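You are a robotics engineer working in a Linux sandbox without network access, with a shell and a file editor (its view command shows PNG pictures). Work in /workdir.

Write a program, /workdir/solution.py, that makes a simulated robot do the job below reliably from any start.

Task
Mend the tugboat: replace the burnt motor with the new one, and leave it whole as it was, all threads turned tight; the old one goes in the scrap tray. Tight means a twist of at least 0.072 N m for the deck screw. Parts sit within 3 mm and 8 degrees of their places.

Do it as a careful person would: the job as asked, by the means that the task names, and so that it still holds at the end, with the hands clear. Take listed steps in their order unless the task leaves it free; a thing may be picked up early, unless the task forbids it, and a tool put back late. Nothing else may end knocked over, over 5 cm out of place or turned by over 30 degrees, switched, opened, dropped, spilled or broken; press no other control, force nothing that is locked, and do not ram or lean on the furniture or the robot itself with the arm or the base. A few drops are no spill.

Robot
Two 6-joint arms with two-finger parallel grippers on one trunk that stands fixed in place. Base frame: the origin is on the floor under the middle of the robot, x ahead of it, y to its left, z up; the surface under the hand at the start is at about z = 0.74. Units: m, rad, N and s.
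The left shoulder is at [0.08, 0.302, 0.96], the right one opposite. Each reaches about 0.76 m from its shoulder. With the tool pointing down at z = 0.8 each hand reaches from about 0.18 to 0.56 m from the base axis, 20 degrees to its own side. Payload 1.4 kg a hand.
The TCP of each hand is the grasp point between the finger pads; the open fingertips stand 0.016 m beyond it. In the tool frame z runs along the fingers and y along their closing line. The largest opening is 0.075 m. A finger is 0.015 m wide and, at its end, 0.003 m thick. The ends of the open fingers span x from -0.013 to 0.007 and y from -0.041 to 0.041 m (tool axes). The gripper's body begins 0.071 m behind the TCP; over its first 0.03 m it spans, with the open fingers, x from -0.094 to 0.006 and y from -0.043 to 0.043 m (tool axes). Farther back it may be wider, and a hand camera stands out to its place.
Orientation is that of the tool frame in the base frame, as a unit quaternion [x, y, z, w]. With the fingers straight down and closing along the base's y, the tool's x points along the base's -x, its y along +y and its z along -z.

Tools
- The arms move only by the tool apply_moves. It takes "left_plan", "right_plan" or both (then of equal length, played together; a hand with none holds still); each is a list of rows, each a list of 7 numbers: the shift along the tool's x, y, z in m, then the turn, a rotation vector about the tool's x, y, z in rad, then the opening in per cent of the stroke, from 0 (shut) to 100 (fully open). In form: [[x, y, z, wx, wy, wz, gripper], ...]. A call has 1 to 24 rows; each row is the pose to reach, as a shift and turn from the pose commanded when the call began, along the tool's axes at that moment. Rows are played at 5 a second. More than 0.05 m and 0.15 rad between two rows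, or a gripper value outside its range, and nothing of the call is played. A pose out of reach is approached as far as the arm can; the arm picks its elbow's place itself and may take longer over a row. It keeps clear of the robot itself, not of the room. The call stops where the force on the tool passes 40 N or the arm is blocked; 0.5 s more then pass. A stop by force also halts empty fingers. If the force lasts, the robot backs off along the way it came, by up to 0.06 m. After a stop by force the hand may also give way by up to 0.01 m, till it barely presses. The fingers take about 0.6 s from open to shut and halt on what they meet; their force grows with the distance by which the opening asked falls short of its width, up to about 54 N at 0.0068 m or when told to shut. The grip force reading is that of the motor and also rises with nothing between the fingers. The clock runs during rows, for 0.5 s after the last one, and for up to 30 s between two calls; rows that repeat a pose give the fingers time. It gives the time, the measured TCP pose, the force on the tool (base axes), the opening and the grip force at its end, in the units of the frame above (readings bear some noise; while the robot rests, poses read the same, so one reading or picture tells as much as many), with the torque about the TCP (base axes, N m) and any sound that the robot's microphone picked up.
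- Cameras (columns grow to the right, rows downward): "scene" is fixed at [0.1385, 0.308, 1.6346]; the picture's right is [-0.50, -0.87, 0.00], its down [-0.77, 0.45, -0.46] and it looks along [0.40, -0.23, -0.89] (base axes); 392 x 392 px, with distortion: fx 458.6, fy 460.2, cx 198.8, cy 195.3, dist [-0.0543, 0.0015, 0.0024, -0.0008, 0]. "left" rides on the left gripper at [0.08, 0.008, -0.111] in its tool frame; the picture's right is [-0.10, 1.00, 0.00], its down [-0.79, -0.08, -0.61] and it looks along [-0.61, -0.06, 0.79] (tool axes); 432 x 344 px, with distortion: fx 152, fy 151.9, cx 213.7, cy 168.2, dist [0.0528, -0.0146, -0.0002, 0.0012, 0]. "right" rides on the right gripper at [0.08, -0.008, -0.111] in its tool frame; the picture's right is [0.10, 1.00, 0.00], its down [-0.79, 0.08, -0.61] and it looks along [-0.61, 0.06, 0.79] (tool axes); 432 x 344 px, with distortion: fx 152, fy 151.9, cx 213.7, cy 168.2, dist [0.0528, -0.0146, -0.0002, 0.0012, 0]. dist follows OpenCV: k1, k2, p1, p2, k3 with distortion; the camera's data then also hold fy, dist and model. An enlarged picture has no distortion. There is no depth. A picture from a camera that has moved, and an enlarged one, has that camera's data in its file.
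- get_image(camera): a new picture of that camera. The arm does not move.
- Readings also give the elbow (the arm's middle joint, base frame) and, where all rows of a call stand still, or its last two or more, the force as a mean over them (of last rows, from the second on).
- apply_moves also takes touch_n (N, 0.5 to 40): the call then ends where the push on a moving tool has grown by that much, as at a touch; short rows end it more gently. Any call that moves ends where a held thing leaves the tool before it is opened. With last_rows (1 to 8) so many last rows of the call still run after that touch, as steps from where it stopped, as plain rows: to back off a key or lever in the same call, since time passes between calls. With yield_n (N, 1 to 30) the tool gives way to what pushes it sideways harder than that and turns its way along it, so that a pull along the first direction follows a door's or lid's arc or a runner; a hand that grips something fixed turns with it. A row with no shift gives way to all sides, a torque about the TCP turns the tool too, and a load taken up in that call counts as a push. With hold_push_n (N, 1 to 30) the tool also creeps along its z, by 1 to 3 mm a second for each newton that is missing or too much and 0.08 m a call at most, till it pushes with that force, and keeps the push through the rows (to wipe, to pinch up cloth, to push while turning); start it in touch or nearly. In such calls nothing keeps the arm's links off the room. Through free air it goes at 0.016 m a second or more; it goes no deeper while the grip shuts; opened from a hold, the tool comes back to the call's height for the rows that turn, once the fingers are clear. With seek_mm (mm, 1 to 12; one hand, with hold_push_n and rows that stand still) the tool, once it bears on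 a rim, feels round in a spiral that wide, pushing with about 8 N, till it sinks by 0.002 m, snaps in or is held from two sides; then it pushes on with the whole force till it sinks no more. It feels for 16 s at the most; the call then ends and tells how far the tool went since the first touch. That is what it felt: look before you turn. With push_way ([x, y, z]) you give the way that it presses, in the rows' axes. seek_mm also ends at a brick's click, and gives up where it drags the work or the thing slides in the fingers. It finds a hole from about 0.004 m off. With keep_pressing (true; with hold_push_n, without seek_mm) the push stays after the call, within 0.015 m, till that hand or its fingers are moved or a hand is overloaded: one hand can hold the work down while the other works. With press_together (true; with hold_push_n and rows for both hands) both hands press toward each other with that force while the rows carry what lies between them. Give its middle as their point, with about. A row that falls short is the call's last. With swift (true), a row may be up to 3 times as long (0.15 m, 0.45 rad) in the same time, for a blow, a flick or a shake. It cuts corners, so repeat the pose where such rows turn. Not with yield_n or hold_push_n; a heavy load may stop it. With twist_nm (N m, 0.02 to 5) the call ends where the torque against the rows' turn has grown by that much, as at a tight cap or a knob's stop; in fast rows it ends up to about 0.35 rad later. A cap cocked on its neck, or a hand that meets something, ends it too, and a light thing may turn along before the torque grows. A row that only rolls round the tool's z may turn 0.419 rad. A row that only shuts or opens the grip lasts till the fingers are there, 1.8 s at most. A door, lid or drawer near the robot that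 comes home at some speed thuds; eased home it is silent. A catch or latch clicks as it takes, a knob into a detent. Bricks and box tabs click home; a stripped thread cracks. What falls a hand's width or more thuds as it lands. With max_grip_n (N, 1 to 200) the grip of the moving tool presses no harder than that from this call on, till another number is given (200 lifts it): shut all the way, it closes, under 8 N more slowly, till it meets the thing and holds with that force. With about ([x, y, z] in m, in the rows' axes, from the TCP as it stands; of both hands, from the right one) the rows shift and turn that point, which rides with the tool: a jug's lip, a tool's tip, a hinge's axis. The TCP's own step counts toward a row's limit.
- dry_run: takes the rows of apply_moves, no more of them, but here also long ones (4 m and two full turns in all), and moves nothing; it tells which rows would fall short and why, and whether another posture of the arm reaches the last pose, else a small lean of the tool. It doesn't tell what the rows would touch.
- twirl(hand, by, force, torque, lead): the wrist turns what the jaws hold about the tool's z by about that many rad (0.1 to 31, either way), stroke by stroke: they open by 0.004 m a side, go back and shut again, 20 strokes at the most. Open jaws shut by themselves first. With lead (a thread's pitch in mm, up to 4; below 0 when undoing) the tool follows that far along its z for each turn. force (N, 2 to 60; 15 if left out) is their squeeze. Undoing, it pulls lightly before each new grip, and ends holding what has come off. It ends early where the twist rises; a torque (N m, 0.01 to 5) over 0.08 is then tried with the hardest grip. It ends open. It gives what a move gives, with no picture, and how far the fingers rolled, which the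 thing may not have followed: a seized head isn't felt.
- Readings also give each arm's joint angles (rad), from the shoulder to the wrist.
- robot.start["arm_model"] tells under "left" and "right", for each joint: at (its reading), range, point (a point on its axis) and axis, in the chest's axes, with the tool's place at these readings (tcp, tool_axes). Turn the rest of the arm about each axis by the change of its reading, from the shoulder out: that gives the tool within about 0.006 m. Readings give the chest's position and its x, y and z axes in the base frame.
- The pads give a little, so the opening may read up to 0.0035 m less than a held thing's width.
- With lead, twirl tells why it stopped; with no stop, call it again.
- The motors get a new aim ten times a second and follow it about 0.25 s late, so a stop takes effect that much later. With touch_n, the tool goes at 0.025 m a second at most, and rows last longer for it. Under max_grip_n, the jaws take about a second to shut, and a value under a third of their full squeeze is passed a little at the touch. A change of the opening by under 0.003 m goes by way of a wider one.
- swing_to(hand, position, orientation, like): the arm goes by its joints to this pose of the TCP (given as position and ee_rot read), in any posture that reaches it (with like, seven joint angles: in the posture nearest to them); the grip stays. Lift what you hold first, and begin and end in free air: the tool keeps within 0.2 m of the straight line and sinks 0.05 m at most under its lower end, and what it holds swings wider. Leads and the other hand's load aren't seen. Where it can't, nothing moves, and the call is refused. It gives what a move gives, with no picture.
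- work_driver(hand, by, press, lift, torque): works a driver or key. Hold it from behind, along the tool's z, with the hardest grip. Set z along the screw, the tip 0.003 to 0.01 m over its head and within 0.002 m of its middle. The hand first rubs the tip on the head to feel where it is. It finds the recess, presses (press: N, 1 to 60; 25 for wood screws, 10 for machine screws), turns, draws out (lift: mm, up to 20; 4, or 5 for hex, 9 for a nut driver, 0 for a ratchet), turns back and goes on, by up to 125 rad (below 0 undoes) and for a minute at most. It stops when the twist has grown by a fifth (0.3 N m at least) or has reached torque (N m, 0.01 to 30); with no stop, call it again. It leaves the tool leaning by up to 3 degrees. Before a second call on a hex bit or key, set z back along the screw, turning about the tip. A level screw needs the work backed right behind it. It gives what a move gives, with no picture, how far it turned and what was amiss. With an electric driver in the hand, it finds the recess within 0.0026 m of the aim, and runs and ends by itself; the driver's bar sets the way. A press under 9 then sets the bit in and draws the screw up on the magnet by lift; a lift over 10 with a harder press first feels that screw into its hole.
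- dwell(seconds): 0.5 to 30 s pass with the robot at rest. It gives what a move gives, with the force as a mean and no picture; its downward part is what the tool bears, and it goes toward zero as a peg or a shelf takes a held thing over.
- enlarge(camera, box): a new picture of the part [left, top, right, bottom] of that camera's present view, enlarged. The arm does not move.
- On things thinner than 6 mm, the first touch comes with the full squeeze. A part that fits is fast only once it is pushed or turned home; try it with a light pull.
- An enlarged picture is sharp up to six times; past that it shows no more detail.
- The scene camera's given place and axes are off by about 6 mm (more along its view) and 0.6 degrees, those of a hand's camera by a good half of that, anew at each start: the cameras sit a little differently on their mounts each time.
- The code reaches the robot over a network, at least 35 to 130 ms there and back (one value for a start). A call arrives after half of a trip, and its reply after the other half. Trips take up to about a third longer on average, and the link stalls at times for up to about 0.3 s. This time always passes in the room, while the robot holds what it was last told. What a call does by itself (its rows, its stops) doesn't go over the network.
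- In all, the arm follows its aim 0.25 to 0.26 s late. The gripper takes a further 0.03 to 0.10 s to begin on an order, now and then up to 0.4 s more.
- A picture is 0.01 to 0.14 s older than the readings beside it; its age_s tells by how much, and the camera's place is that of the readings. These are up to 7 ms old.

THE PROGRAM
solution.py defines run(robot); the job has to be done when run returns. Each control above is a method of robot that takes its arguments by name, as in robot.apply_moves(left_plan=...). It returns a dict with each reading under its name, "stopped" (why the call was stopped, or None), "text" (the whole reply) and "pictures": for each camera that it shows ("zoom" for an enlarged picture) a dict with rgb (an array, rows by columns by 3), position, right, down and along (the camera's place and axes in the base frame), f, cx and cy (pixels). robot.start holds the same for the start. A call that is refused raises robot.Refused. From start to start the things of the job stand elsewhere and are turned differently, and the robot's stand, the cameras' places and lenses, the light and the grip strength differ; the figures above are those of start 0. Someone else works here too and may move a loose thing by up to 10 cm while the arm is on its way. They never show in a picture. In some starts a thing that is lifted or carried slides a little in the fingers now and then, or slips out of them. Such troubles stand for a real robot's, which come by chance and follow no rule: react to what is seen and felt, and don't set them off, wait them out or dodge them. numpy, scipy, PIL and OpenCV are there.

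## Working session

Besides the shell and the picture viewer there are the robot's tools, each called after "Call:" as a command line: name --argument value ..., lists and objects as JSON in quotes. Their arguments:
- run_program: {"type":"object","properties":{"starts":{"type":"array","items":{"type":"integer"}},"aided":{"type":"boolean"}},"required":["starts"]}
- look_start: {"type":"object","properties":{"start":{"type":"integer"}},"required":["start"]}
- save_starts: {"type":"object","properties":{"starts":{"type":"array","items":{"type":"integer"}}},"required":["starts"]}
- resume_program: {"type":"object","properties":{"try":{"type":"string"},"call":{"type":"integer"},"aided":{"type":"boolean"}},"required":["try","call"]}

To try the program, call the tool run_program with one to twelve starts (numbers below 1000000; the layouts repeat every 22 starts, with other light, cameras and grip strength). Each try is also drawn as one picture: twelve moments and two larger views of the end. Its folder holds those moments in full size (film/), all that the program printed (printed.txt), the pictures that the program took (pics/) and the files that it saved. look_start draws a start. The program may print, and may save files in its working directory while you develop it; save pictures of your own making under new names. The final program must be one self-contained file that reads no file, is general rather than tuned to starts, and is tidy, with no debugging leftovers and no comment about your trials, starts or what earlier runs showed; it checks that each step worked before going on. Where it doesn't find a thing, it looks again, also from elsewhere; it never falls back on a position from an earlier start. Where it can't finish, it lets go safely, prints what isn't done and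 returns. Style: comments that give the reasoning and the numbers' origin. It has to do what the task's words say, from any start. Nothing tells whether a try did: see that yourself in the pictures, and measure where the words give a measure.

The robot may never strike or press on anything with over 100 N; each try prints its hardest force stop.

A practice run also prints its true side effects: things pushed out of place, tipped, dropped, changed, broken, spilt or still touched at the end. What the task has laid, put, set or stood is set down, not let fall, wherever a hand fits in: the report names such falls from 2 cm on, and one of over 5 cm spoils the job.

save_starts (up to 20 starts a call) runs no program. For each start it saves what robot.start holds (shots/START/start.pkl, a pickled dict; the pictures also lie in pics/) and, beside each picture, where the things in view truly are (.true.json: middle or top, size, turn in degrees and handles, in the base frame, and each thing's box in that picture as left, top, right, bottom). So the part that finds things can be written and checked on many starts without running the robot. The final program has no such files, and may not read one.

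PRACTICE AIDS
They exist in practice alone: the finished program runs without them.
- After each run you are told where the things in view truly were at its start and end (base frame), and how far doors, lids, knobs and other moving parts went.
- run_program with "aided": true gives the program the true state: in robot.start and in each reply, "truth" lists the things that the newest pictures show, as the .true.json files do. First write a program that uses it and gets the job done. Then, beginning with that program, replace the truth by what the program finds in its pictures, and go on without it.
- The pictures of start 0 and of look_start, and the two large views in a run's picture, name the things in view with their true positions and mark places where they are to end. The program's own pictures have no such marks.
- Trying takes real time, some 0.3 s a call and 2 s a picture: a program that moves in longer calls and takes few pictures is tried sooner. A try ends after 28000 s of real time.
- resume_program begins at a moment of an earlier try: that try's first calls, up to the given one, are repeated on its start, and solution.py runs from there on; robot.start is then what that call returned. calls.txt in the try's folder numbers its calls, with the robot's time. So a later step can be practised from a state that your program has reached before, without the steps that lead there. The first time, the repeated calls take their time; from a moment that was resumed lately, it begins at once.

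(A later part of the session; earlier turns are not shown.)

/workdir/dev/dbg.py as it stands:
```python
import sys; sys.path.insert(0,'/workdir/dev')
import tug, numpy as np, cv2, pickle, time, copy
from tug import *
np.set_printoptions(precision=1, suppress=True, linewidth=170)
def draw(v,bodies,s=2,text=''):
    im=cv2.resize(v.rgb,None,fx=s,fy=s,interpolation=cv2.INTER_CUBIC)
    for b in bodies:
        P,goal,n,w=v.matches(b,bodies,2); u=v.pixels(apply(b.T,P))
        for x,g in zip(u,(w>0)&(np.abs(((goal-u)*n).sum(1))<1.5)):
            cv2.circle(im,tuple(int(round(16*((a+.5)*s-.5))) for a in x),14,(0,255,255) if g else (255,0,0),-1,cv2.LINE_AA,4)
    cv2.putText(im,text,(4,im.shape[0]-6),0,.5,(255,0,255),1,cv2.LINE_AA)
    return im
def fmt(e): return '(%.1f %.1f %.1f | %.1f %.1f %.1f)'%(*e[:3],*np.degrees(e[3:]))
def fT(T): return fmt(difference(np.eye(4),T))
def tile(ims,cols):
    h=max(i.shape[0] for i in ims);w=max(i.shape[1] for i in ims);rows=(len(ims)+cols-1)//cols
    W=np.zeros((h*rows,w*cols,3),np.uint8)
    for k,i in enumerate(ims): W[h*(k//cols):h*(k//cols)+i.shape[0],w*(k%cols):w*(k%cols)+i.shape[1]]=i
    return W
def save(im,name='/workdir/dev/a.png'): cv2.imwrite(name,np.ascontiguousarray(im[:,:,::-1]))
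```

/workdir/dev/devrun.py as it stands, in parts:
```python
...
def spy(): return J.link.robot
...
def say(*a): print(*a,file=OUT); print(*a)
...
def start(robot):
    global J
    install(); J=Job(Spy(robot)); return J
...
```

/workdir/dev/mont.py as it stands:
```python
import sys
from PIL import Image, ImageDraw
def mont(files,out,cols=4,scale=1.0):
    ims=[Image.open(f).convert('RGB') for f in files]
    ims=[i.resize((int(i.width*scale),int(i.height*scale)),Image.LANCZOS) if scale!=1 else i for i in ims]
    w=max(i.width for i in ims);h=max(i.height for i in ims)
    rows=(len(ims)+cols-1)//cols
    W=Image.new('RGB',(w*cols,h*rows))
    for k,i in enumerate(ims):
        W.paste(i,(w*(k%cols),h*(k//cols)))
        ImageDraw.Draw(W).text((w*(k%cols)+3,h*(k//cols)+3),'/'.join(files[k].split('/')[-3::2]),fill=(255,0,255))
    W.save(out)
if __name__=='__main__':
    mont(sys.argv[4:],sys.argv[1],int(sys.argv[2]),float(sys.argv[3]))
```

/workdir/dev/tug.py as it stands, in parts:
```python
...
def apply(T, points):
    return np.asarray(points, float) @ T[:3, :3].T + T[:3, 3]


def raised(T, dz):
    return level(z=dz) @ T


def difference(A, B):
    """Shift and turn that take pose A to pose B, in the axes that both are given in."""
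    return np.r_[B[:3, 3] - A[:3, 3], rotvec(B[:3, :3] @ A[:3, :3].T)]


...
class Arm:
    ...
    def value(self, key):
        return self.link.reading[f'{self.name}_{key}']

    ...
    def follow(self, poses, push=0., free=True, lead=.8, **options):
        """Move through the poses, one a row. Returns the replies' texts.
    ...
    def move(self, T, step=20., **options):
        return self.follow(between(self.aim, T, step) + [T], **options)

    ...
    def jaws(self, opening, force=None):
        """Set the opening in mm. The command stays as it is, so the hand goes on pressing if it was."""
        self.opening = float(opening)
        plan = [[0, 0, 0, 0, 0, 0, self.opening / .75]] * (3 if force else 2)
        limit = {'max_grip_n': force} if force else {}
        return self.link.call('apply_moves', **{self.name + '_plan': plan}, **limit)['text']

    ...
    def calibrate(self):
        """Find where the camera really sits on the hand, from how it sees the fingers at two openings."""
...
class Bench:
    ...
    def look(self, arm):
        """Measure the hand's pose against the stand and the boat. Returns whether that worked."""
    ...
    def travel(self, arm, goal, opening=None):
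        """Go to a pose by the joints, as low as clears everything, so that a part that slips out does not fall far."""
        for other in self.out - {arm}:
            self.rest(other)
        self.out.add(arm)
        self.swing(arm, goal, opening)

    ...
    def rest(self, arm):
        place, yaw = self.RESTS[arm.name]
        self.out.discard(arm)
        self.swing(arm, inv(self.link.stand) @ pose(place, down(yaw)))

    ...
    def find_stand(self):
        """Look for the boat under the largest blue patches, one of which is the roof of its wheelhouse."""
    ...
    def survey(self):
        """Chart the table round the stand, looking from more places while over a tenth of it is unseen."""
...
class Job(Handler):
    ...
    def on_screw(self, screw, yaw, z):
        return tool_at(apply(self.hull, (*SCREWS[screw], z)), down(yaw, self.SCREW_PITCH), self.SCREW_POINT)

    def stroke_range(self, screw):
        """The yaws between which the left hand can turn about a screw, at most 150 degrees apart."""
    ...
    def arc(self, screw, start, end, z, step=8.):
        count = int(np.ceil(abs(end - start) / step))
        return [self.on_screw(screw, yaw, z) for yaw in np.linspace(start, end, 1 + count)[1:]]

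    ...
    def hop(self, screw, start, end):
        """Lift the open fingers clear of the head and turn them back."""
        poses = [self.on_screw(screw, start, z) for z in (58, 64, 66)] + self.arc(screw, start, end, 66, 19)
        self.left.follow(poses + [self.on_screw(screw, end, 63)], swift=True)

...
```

Call:
resume_program --try "038_start6" --call 469 --aided true

```text
start 6: the program ran to its end; ended at 1192 s after 150 calls; force stops 0; side effects: none; picture: runs/039_start6/film.png
truly, at the start (base frame, m): tugboat hull middle [0.565, 0.176, 0.775], turned -90.0 degrees; new motor middle [0.481, 0.088, 0.748], turned -73.0 degrees; boat deck middle [0.565, 0.176, 0.805], turned -90.0 degrees; wheelhouse middle [0.565, 0.154, 0.808], turned -90.0 degrees; scrap tray top [0.555, -0.072, 0.744], turned -87.0 degrees; cross screwdriver middle [0.423, -0.049, 0.755], turned -110.0 degrees; scrap tray middle [0.555, -0.072, 0.752], turned -87.0 degrees
truly, at the end (base frame, m): tugboat hull middle [0.564, 0.177, 0.775], turned -92.0 degrees; boat deck middle [0.564, 0.176, 0.805], turned -92.0 degrees; deck screw middle [0.576, 0.247, 0.789], turned -128.0 degrees; wheelhouse middle [0.469, 0.22, 0.756], turned -90.0 degrees; burnt motor middle [0.55, -0.07, 0.752], turned 129.0 degrees; scrap tray top [0.555, -0.072, 0.744], turned -87.0 degrees; screw tray middle [0.675, 0.38, 0.746], turned -90.0 degrees; tugboat leaflet middle [0.853, 0.229, 0.873], turned -96.0 degrees; scrap tray middle [0.555, -0.072, 0.752], turned -87.0 degrees; cross screwdriver middle [0.423, -0.049, 0.755], turned -110.0 degrees
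30.0, 0, array([46., 57.])) [('shut', np.float64(53.9), 7.9, 39.4, -0.04), ('turned', np.float64(53.3), 7.9, 39.7, 0.09)]
6 8 -149 (516, 83.0, 0, array([46., 57.])) [('shut', np.float64(54.1), 8.3, 8.9, -0.07), ('turned', np.float64(53.4), 8.3, 9.1, 0.03)]
7 8 -149 (522, -51.0, 0, array([45., 56.])) [('shut', np.float64(54.1), 8.6, 5.3, -0.03), ('turned', np.float64(53.6), 8.6, 4.6, 0.08)]
8 8 -148 (529, 164.0, 0, array([45., 56.])) [('shut', np.float64(54.0), 8.3, 9.4, 0.04), ('turned', np.float64(53.7), 8.3, 9.5, 0.06)]
9 8 -150 (535, 22.0, 0, array([45., 56.])) [('shut', np.float64(54.0), 8.3, 6.9, 0.02), ('turned', np.float64(53.6), 8.6, 7.2, 0.04)]
10 8 -149 (541, -125.0, 0, array([44., 55.])) [('shut', np.float64(53.8), 8.3, 8.7, -0.08), ('turned', np.float64(53.6), 8.3, 8.4, 0.06)]
11 8 -149 (547, 84.0, 0, array([44., 55.])) [('shut', np.float64(53.7), 7.9, 38.4, 0.0), ('turned', np.float64(53.3), 7.9, 39.0, 0.08)]
12 8 -150 (554, 13.0, 0, array([44., 55.])) [('shut', np.float64(54.1), 7.9, 11.9, 0.03), ('turned', np.float64(53.7), 7.6, 42.5, 0.12)]
13 8 -149 (560, 13.0, 0, array([44., 55.])) [('shut', np.float64(54.0), 7.9, 9.3, -0.06), ('turned', np.float64(53.9), 8.3, 11.6, 0.07)]
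14 8 -148 (566, -45.0, 0, array([44., 55.])) [('shut', np.float64(54.4), 7.9, 11.5, -0.08), ('turned', np.float64(53.9), 7.3, 39.9, 0.21)]
15 12 -149 (572, -45.0, 0, array([44., 55.])) [('shut', np.float64(54.1), 8.3, 8.2, -0.05), ('turned', np.float64(54.2), 8.3, 7.5, 0.09)]
16 12 -149 (579, -45.0, 0, array([44., 55.])) [('shut', np.float64(53.7), 7.9, 11.8, 0.03), ('turned', np.float64(53.4), 7.9, 11.0, 0.11)]
17 16 -148 (585, -45.0, 0, array([44., 55.])) [('shut', np.float64(54.0), 7.9, 13.8, -0.09), ('turned', np.float64(53.6), 7.9, 13.5, 0.08)]
18 20 -149 (591, -59.0, 0, array([44., 55.])) [('shut', np.float64(53.9), 7.6, 45.1, -0.02), ('turned', np.float64(53.5), 7.6, 45.5, 0.14)]
19 25 -149 (597, -61.0, 0, array([44., 55.])) [('shut', np.float64(54.0), 7.6, 27.3, -0.04), ('turned', np.float64(53.5), 7.6, 27.4, 0.07)]
20 30 -148 (604, -65.0, 0, array([44., 55.])) [('shut', np.float64(53.6), 7.6, 32.1, 0.02), ('turned', np.float64(53.3), 7.6, 32.7, 0.16)]
21 40 -148 (610, -73.0, 1, array([44., 55.])) [('shut', np.float64(53.8), 7.6, 39.7, 0.02), ('turned', np.float64(53.6), 7.6, 39.1, 0.17)]
22 54 -147 (616, -128.0, 0, array([44., 55.])) [('shut', np.float64(53.9), 7.3, 58.9, -0.1), ('turned', np.float64(53.4), 7.3, 59.2, 0.27)]
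(618, -128.0, 0, array([44., 55.]))
```

```bash
cd /workdir/runs/039_start6; sed 's/np.float64//g' printed.txt | cut -c1-200; grep -n '!' log.txt; python3 ../../dev/mont.py ../../dev/a.png 6 0.6 h*.png
```

```text
-82.5 67.5
0 8 -148 (479, -113.0, 0, array([48., 59.])) [('shut', (54.0), 8.3, 12.2, -0.01), ('turned', (52.9), 8.3, 9.7, 0.07)]
1 8 -149 (485, 98.0, 0, array([47., 58.])) [('shut', (55.3), 8.3, 19.4, -0.04), ('turned', (54.2), 8.3, 19.6, 0.06)]
2 8 -149 (491, -50.0, 0, array([47., 58.])) [('shut', (54.5), 8.3, 11.4, -0.01), ('turned', (53.5), 8.3, 11.4, 0.09)]
3 8 -149 (497, 161.0, 0, array([47., 58.])) [('shut', (53.4), 7.9, 44.5, -0.05), ('turned', (52.9), 7.9, 44.3, 0.09)]
4 8 -149 (504, 19.0, 0, array([46., 57.])) [('shut', (53.7), 8.3, 9.8, 0.04), ('turned', (53.2), 8.3, 9.4, 0.04)]
5 8 -149 (510, -130.0, 0, array([46., 57.])) [('shut', (53.9), 7.9, 39.4, -0.04), ('turned', (53.3), 7.9, 39.7, 0.09)]
6 8 -149 (516, 83.0, 0, array([46., 57.])) [('shut', (54.1), 8.3, 8.9, -0.07), ('turned', (53.4), 8.3, 9.1, 0.03)]
7 8 -149 (522, -51.0, 0, array([45., 56.])) [('shut', (54.1), 8.6, 5.3, -0.03), ('turned', (53.6), 8.6, 4.6, 0.08)]
8 8 -148 (529, 164.0, 0, array([45., 56.])) [('shut', (54.0), 8.3, 9.4, 0.04), ('turned', (53.7), 8.3, 9.5, 0.06)]
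9 8 -150 (535, 22.0, 0, array([45., 56.])) [('shut', (54.0), 8.3, 6.9, 0.02), ('turned', (53.6), 8.6, 7.2, 0.04)]
10 8 -149 (541, -125.0, 0, array([44., 55.])) [('shut', (53.8), 8.3, 8.7, -0.08), ('turned', (53.6), 8.3, 8.4, 0.06)]
11 8 -149 (547, 84.0, 0, array([44., 55.])) [('shut', (53.7), 7.9, 38.4, 0.0), ('turned', (53.3), 7.9, 39.0, 0.08)]
12 8 -150 (554, 13.0, 0, array([44., 55.])) [('shut', (54.1), 7.9, 11.9, 0.03), ('turned', (53.7), 7.6, 42.5, 0.12)]
13 8 -149 (560, 13.0, 0, array([44., 55.])) [('shut', (54.0), 7.9, 9.3, -0.06), ('turned', (53.9), 8.3, 11.6, 0.07)]
14 8 -148 (566, -45.0, 0, array([44., 55.])) [('shut', (54.4), 7.9, 11.5, -0.08), ('turned', (53.9), 7.3, 39.9, 0.21)]
15 12 -149 (572, -45.0, 0, array([44., 55.])) [('shut', (54.1), 8.3, 8.2, -0.05), ('turned', (54.2), 8.3, 7.5, 0.09)]
16 12 -149 (579, -45.0, 0, array([44., 55.])) [('shut', (53.7), 7.9, 11.8, 0.03), ('turned', (53.4), 7.9, 11.0, 0.11)]
17 16 -148 (585, -45.0, 0, array([44., 55.])) [('shut', (54.0), 7.9, 13.8, -0.09), ('turned', (53.6), 7.9, 13.5, 0.08)]
18 20 -149 (591, -59.0, 0, array([44., 55.])) [('shut', (53.9), 7.6, 45.1, -0.02), ('turned', (53.5), 7.6, 45.5, 0.14)]
19 25 -149 (597, -61.0, 0, array([44., 55.])) [('shut', (54.0), 7.6, 27.3, -0.04), ('turned', (53.5), 7.6, 27.4, 0.07)]
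20 30 -148 (604, -65.0, 0, array([44., 55.])) [('shut', (53.6), 7.6, 32.1, 0.02), ('turned', (53.3), 7.6, 32.7, 0.16)]
21 40 -148 (610, -73.0, 1, array([44., 55.])) [('shut', (53.8), 7.6, 39.7, 0.02), ('turned', (53.6), 7.6, 39.1, 0.17)]
22 54 -147 (616, -128.0, 0, array([44., 55.])) [('shut', (53.9), 7.3, 58.9, -0.1), ('turned', (53.4), 7.3, 59.2, 0.27)]
(618, -128.0, 0, array([44., 55.]))
```

View /workdir/dev/a.png

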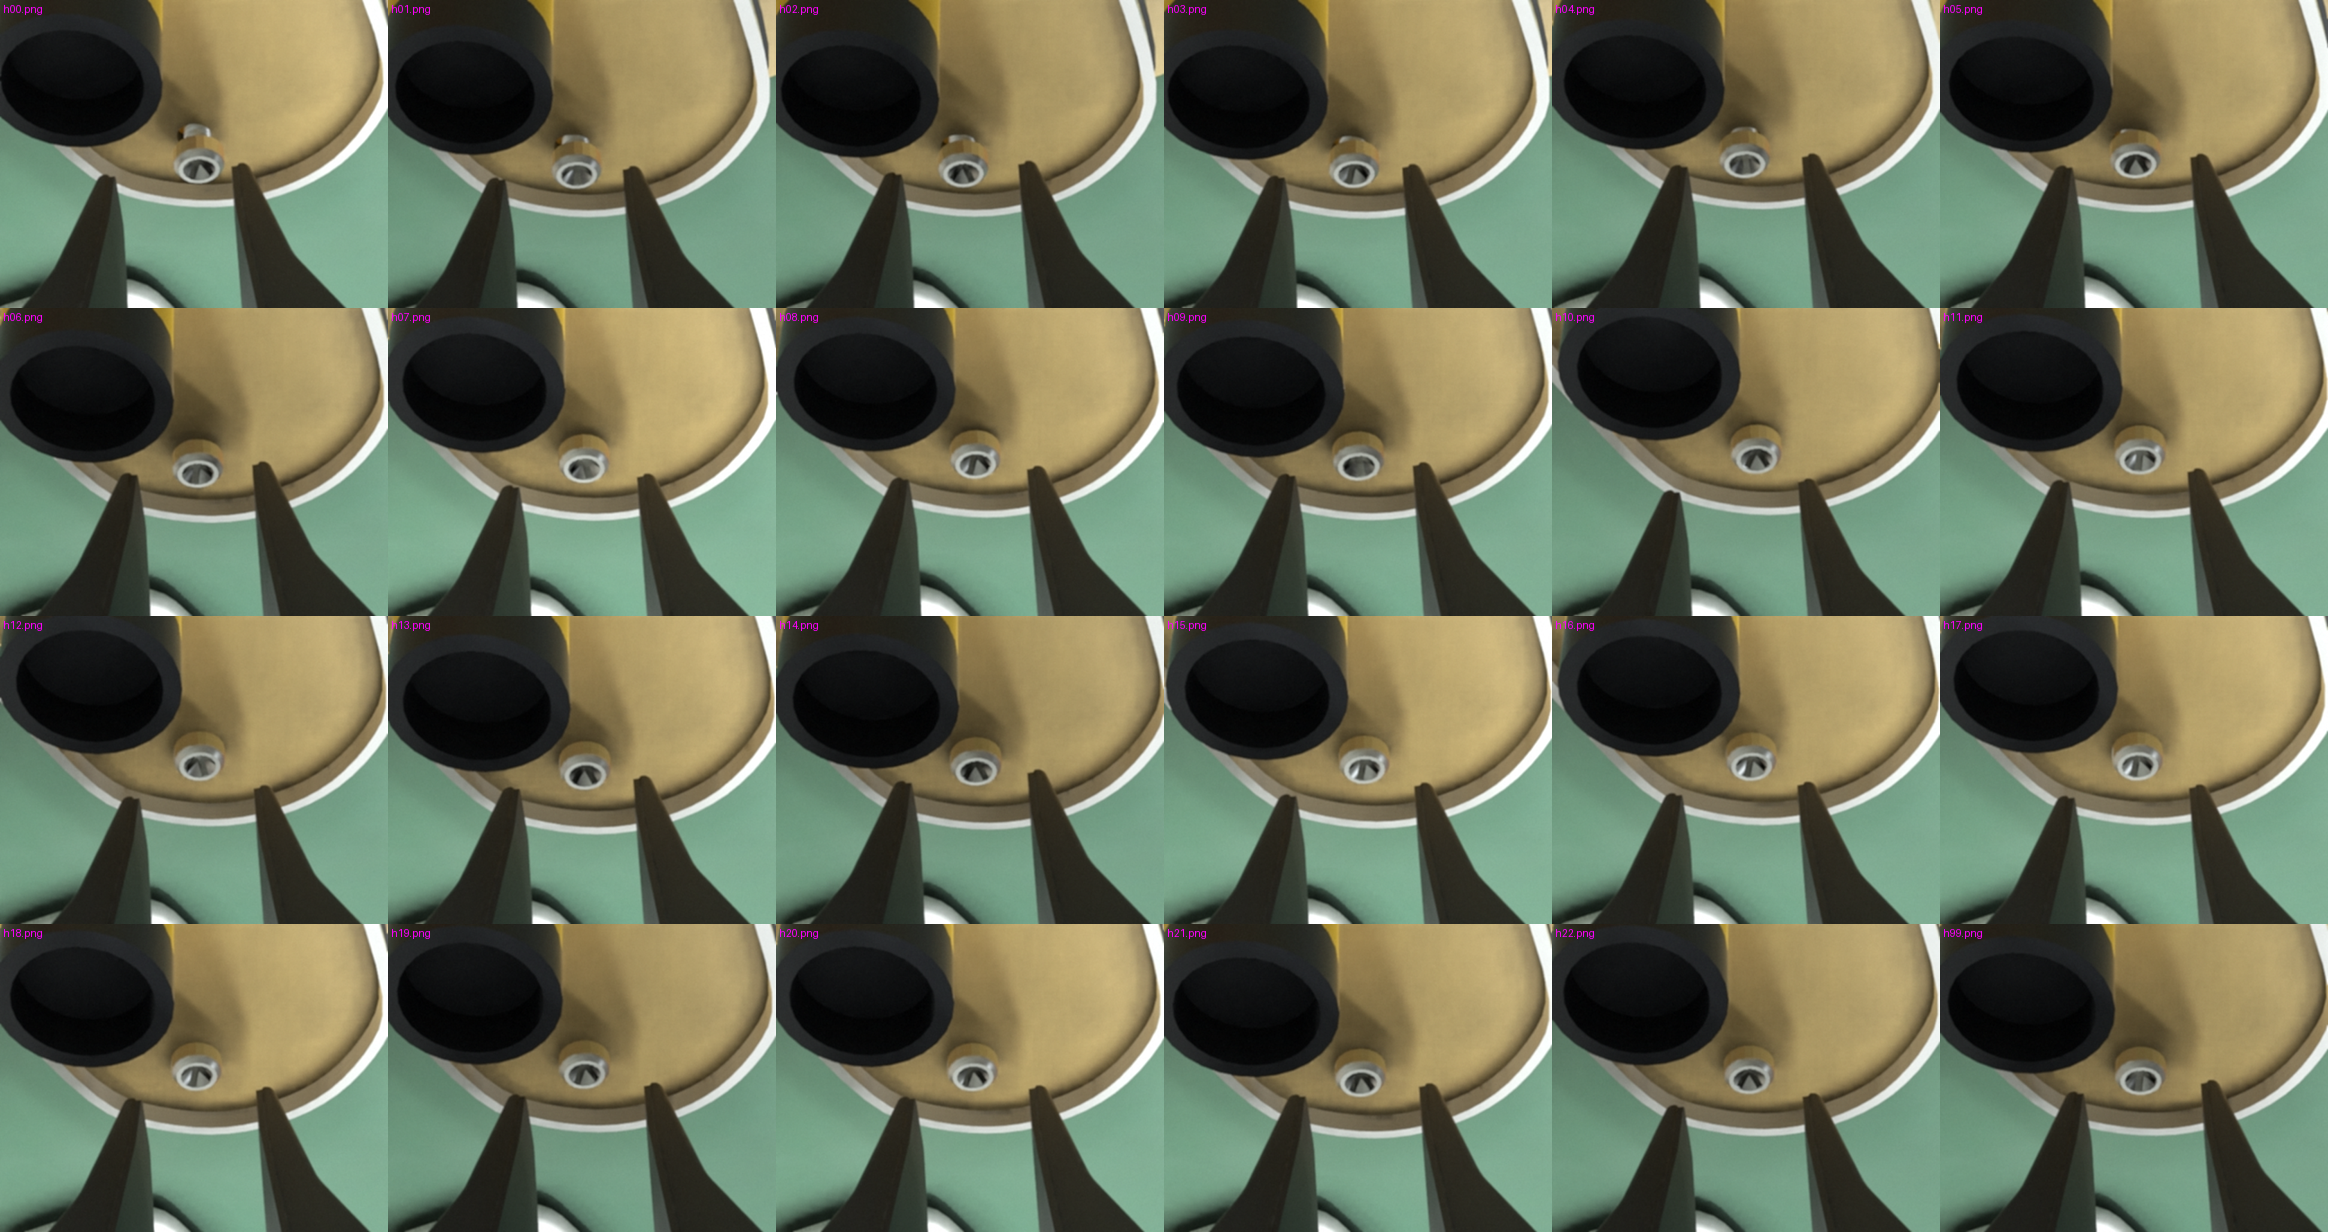

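```bash
cd /workdir; cat > solution.py <<'E'
import sys; sys.path.insert(0,'/workdir/dev')
import devrun as D
from dbg import *
def run(robot):
    J=D.start(robot); arm=J.left; screw='aft'
    for a in (J.right,arm): J.rest(a)
    J.find_stand(); arm.calibrate(); J.survey()
    lo,hi=J.stroke_range(screw); hi=min(hi,40); lo=hi-70
    J.travel(arm,J.on_screw(screw,lo,120),J.SCREW_OPENING); J.look(arm); arm.move(J.on_screw(screw,lo,95),10); J.look(arm); arm.move(J.on_screw(screw,lo,68),10); J.look(arm)
    def truth():
        tr=D.spy().truth; t=max(tr['deck screw'],key=lambda t:t['centre'][1])
        return int(t['yaw']-tr['tugboat hull'][0]['yaw'])
    for k,(op,tw) in enumerate([(o,None) for o in (7,6.3,5.6,5,4.3,3.6,3,2.3,1.6,0,0,0)]+[(0,t) for t in (.4,.3,.2,.15,.1,.06)]+[(5,t) for t in (.2,.15,.1,.06,.03)]):
        J.hop(screw,lo,hi)
        if k%4==0: J.look(arm)
        arm.follow([J.on_screw(screw,hi,53+dz) for dz in (6,3,1,0,0)],free=False)
        arm.jaws(op,200); f0=arm.value('finger_force'); m0=arm.value('torque')[2]; b=arm.true
        z=min(54,apply(b,J.SCREW_POINT)[2])
        txt=arm.follow(J.arc(screw,hi,lo,z),4,free=False,**({'twist_nm':tw} if tw else {}))
        D.say(op,tw,'ff %.0f %.0f gap %.1f M %.2f %.2f turn %.0f screw'%(f0,arm.value('finger_force'),arm.gap,m0,arm.value('torque')[2],np.degrees(difference(b,arm.true)[5])),truth(),'STOP'*('cut' in txt),'crack'*('crack' in txt))
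        if 'cut' in txt: print(txt)
        arm.jaws(J.SCREW_OPENING)
        if 'cut' in txt:
            arm.move(raised(arm.aim,12),4); arm.move(J.on_screw(screw,lo,66))
    J.hop(screw,lo,hi)
E
```

```text
(no output)
```

Call:
run_program --starts '[0,2,7]' --aided true

```text
start 0: the program ran to its end; ended at 270 s after 157 calls; force stops 0; side effects: none; picture: runs/040_start0/film.png
truly, at the start (base frame, m): tugboat hull middle [0.415, 0.176, 0.775], turned -90.0 degrees; new motor middle [0.506, 0.098, 0.748], turned 62.0 degrees; boat deck middle [0.415, 0.176, 0.805], turned -90.0 degrees; wheelhouse middle [0.415, 0.154, 0.808], turned -90.0 degrees; scrap tray top [0.48, -0.028, 0.744], turned -88.0 degrees; cross screwdriver middle [0.303, 0.042, 0.755], turned -109.0 degrees; screw tray middle [0.525, 0.38, 0.746], turned -90.0 degrees; scrap tray middle [0.48, -0.028, 0.752], turned -88.0 degrees; tugboat leaflet middle [0.707, 0.152, 0.873], turned -99.0 degrees
truly, at the end (base frame, m): tugboat hull middle [0.416, 0.177, 0.775], turned -88.0 degrees; new motor middle [0.506, 0.098, 0.748], turned 62.0 degrees; boat deck middle [0.416, 0.177, 0.805], turned -88.0 degrees; deck screw middle [0.422, 0.247, 0.789], turned 99.0 degrees; wheelhouse middle [0.416, 0.155, 0.808], turned -88.0 degrees; scrap tray top [0.48, -0.028, 0.744], turned -88.0 degrees; screw tray middle [0.525, 0.38, 0.746], turned -90.0 degrees; cross screwdriver middle [0.303, 0.042, 0.755], turned -109.0 degrees; scrap tray middle [0.48, -0.028, 0.752], turned -88.0 degrees; tugboat leaflet middle [0.707, 0.152, 0.873], turned -99.0 degrees
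7 None ff 37 36 gap 7.6 M 0.04 0.18 turn -68 screw -50  
6.3 None ff 38 36 gap 7.6 M -0.02 0.24 turn -68 screw -77  
5.6 None ff 16 16 gap 7.9 M -0.04 0.07 turn -68 screw -77  
5 None ff 41 41 gap 7.6 M -0.03 0.20 turn -68 screw -82  
4.3 None ff 40 40 gap 7.6 M 0.04 0.19 turn -68 screw -87  
3.6 None ff 44 32 gap 7.6 M 0.01 0.08 turn -68 screw 269  
3 None ff 44 43 gap 7.3 M -0.05 0.15 turn -68 screw 264  
2.3 None ff 44 44 gap 7.6 M -0.02 0.20 turn -69 screw 259  
1.6 None ff 46 47 gap 7.6 M 0.02 0.24 turn -68 screw 232  
0 None ff 54 54 gap 7.3 M -0.01 0.29 turn -68 screw 225  
0 None ff 54 55 gap 7.3 M -0.05 0.21 turn -68 screw 219  
0 None ff 54 54 gap 7.6 M -0.06 0.19 turn -68 screw 213  
0 0.4 ff 54 54 gap 7.3 M -0.01 0.15 turn -69 screw 204  
0 0.3 ff 54 54 gap 7.3 M 0.00 0.25 turn -69 screw 197  
0 0.2 ff 54 54 gap 7.3 M -0.02 -0.15 turn -8 screw 194 STOP 
0 0.15 ff 54 54 gap 7.3 M -0.05 -0.11 turn -5 screw 193 STOP 
0 0.1 ff 54 54 gap 7.3 M -0.01 -0.05 turn -4 screw 193 STOP 
0 0.06 ff 54 54 gap 7.3 M -0.06 -0.10 turn -2 screw 193 STOP 
5 0.2 ff 43 43 gap 7.6 M 0.01 0.20 turn -69 screw 188  
5 0.15 ff 42 42 gap 7.6 M -0.10 -0.10 turn -18 screw 187 STOP 
5 0.1 ff 42 41 gap 7.3 M 0.01 -0.12 turn -9 screw 186 STOP 
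5 0.06 ff 42 41 gap 7.6 M -0.01 -0.15 turn -5 screw 186 STOP 
5 0.03 ff 42 41 gap 7.6 M -0.07 -0.21 turn -3 screw 187 STOP

start 2: the program ran to its end; ended at 267 s after 154 calls; force stops 0; side effects: none; picture: runs/040_start2/film.png
truly, at the start (base frame, m): tugboat hull middle [0.515, 0.076, 0.775], turned -90.0 degrees; new motor middle [0.366, 0.026, 0.748], turned -60.0 degrees; boat deck middle [0.515, 0.076, 0.805], turned -90.0 degrees; wheelhouse middle [0.515, 0.054, 0.808], turned -90.0 degrees; scrap tray top [0.581, -0.134, 0.744], turned -10.0 degrees; cross screwdriver middle [0.428, -0.18, 0.755], turned -64.0 degrees; scrap tray middle [0.581, -0.134, 0.752], turned -10.0 degrees; screw tray middle [0.625, 0.28, 0.746], turned -90.0 degrees
truly, at the end (base frame, m): tugboat hull middle [0.516, 0.077, 0.775], turned -88.0 degrees; new motor middle [0.366, 0.026, 0.748], turned -60.0 degrees; boat deck middle [0.516, 0.077, 0.805], turned -88.0 degrees; deck screw middle [0.522, 0.147, 0.789], turned 105.0 degrees; wheelhouse middle [0.516, 0.055, 0.808], turned -88.0 degrees; scrap tray top [0.581, -0.134, 0.744], turned -10.0 degrees; screw tray middle [0.625, 0.28, 0.746], turned -90.0 degrees; scrap tray middle [0.581, -0.134, 0.752], turned -10.0 degrees; cross screwdriver middle [0.428, -0.18, 0.755], turned -64.0 degrees; tugboat leaflet middle [0.838, -0.035, 0.873], turned -98.0 degrees
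7 None ff 7 8 gap 8.1 M -0.07 0.07 turn -68 screw -1  
6.3 None ff 9 12 gap 7.8 M -0.02 0.13 turn -70 screw -6  
5.6 None ff 39 38 gap 7.5 M -0.03 0.24 turn -68 screw -66  
5 None ff 40 41 gap 7.5 M -0.03 0.25 turn -67 screw -85  
4.3 None ff 39 40 gap 7.5 M 0.05 0.22 turn -67 screw 271  
3.6 None ff 41 30 gap 7.5 M -0.06 0.11 turn -70 screw 265  
3 None ff 41 30 gap 7.5 M -0.07 0.16 turn -69 screw 261  
2.3 None ff 41 42 gap 7.5 M -0.01 0.22 turn -68 screw 257  
1.6 None ff 34 42 gap 7.5 M -0.03 0.15 turn -68 screw 252  
0 None ff 51 51 gap 7.3 M -0.01 0.32 turn -68 screw 220  
0 None ff 50 51 gap 7.5 M -0.02 0.17 turn -68 screw 214  
0 None ff 51 51 gap 7.5 M -0.05 0.23 turn -68 screw 213  
0 0.4 ff 51 51 gap 7.3 M 0.02 0.18 turn -69 screw 207  
0 0.3 ff 51 51 gap 7.3 M -0.04 0.23 turn -68 screw 202  
0 0.2 ff 51 52 gap 7.3 M -0.02 -0.02 turn -2 screw 201 STOP 
0 0.15 ff 51 51 gap 7.3 M -0.06 -0.04 turn -5 screw 200 STOP 
0 0.1 ff 51 52 gap 7.3 M -0.04 -0.05 turn -4 screw 199 STOP 
0 0.06 ff 52 51 gap 7.3 M -0.04 -0.10 turn -3 screw 198 STOP 
5 0.2 ff 39 39 gap 7.5 M -0.02 0.21 turn -68 screw 194  
5 0.15 ff 40 39 gap 7.5 M -0.04 -0.13 turn -10 screw 194 STOP 
5 0.1 ff 40 40 gap 7.5 M -0.02 -0.05 turn -4 screw 193 STOP 
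5 0.06 ff 40 40 gap 7.5 M -0.06 -0.06 turn -4 screw 193 STOP 
5 0.03 ff 40 40 gap 7.5 M -0.03 -0.10 turn -3 screw 193 STOP

start 7: the program ran to its end; ended at 274 s after 150 calls; force stops 0; side effects: none; picture: runs/040_start7/film.png
truly, at the start (base frame, m): tugboat hull middle [0.515, 0.026, 0.775], turned -90.0 degrees; new motor middle [0.405, 0.022, 0.748], turned 171.0 degrees; boat deck middle [0.515, 0.026, 0.805], turned -90.0 degrees; wheelhouse middle [0.515, 0.004, 0.808], turned -90.0 degrees; scrap tray top [0.562, -0.193, 0.744], turned -64.0 degrees; cross screwdriver middle [0.363, -0.138, 0.755], turned -79.0 degrees; screw tray middle [0.625, 0.23, 0.746], turned -90.0 degrees; scrap tray middle [0.562, -0.193, 0.752], turned -64.0 degrees
truly, at the end (base frame, m): tugboat hull middle [0.516, 0.025, 0.775], turned -89.0 degrees; new motor middle [0.405, 0.022, 0.748], turned 171.0 degrees; boat deck middle [0.516, 0.025, 0.805], turned -89.0 degrees; deck screw middle [0.524, 0.096, 0.789], turned 114.0 degrees; wheelhouse middle [0.516, 0.003, 0.808], turned -89.0 degrees; scrap tray top [0.562, -0.193, 0.744], turned -64.0 degrees; screw tray middle [0.625, 0.23, 0.746], turned -90.0 degrees; cross screwdriver middle [0.363, -0.138, 0.755], turned -79.0 degrees; scrap tray middle [0.562, -0.193, 0.752], turned -64.0 degrees; tugboat leaflet middle [0.87, 0.057, 0.873], turned -93.0 degrees
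7 None ff 38 38 gap 7.6 M 0.01 0.21 turn -68 screw -51  
6.3 None ff 38 36 gap 7.6 M -0.04 0.21 turn -69 screw -70  
5.6 None ff 42 42 gap 7.6 M -0.06 0.19 turn -68 screw -83  
5 None ff 41 42 gap 7.6 M -0.04 0.21 turn -68 screw -87  
4.3 None ff 39 38 gap 7.6 M 0.06 0.17 turn -69 screw 269  
3.6 None ff 42 42 gap 7.4 M -0.06 0.19 turn -68 screw 265  
3 None ff 25 25 gap 7.6 M -0.05 0.16 turn -68 screw 264  
2.3 None ff 23 24 gap 7.6 M -0.03 0.09 turn -68 screw 264  
1.6 None ff 33 34 gap 7.6 M -0.03 0.18 turn -68 screw 263  
0 None ff 54 53 gap 7.4 M -0.03 0.22 turn -68 screw 231  
0 None ff 53 53 gap 7.4 M -0.06 0.28 turn -67 screw 230  
0 None ff 53 54 gap 7.4 M -0.04 0.25 turn -67 screw 223  
0 0.4 ff 53 53 gap 7.4 M -0.05 0.28 turn -68 screw 222  
0 0.3 ff 53 53 gap 7.4 M -0.02 0.30 turn -67 screw 221  
0 0.2 ff 53 53 gap 7.4 M -0.06 0.17 turn -68 screw 213  
0 0.15 ff 53 54 gap 7.6 M -0.05 -0.18 turn -45 screw 207 STOP 
0 0.1 ff 53 53 gap 7.4 M -0.06 -0.10 turn -5 screw 207 STOP 
0 0.06 ff 53 53 gap 7.4 M -0.06 -0.06 turn -4 screw 207 STOP 
5 0.2 ff 41 41 gap 7.4 M -0.06 0.15 turn -69 screw 207  
5 0.15 ff 42 41 gap 7.6 M -0.03 0.16 turn -69 screw 203  
5 0.1 ff 41 42 gap 7.6 M 0.03 -0.19 turn -5 screw 202 STOP 
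5 0.06 ff 38 38 gap 7.6 M -0.04 -0.06 turn -4 screw 203 STOP 
5 0.03 ff 40 40 gap 7.6 M -0.05 -0.11 turn -3 screw 203 STOP
```

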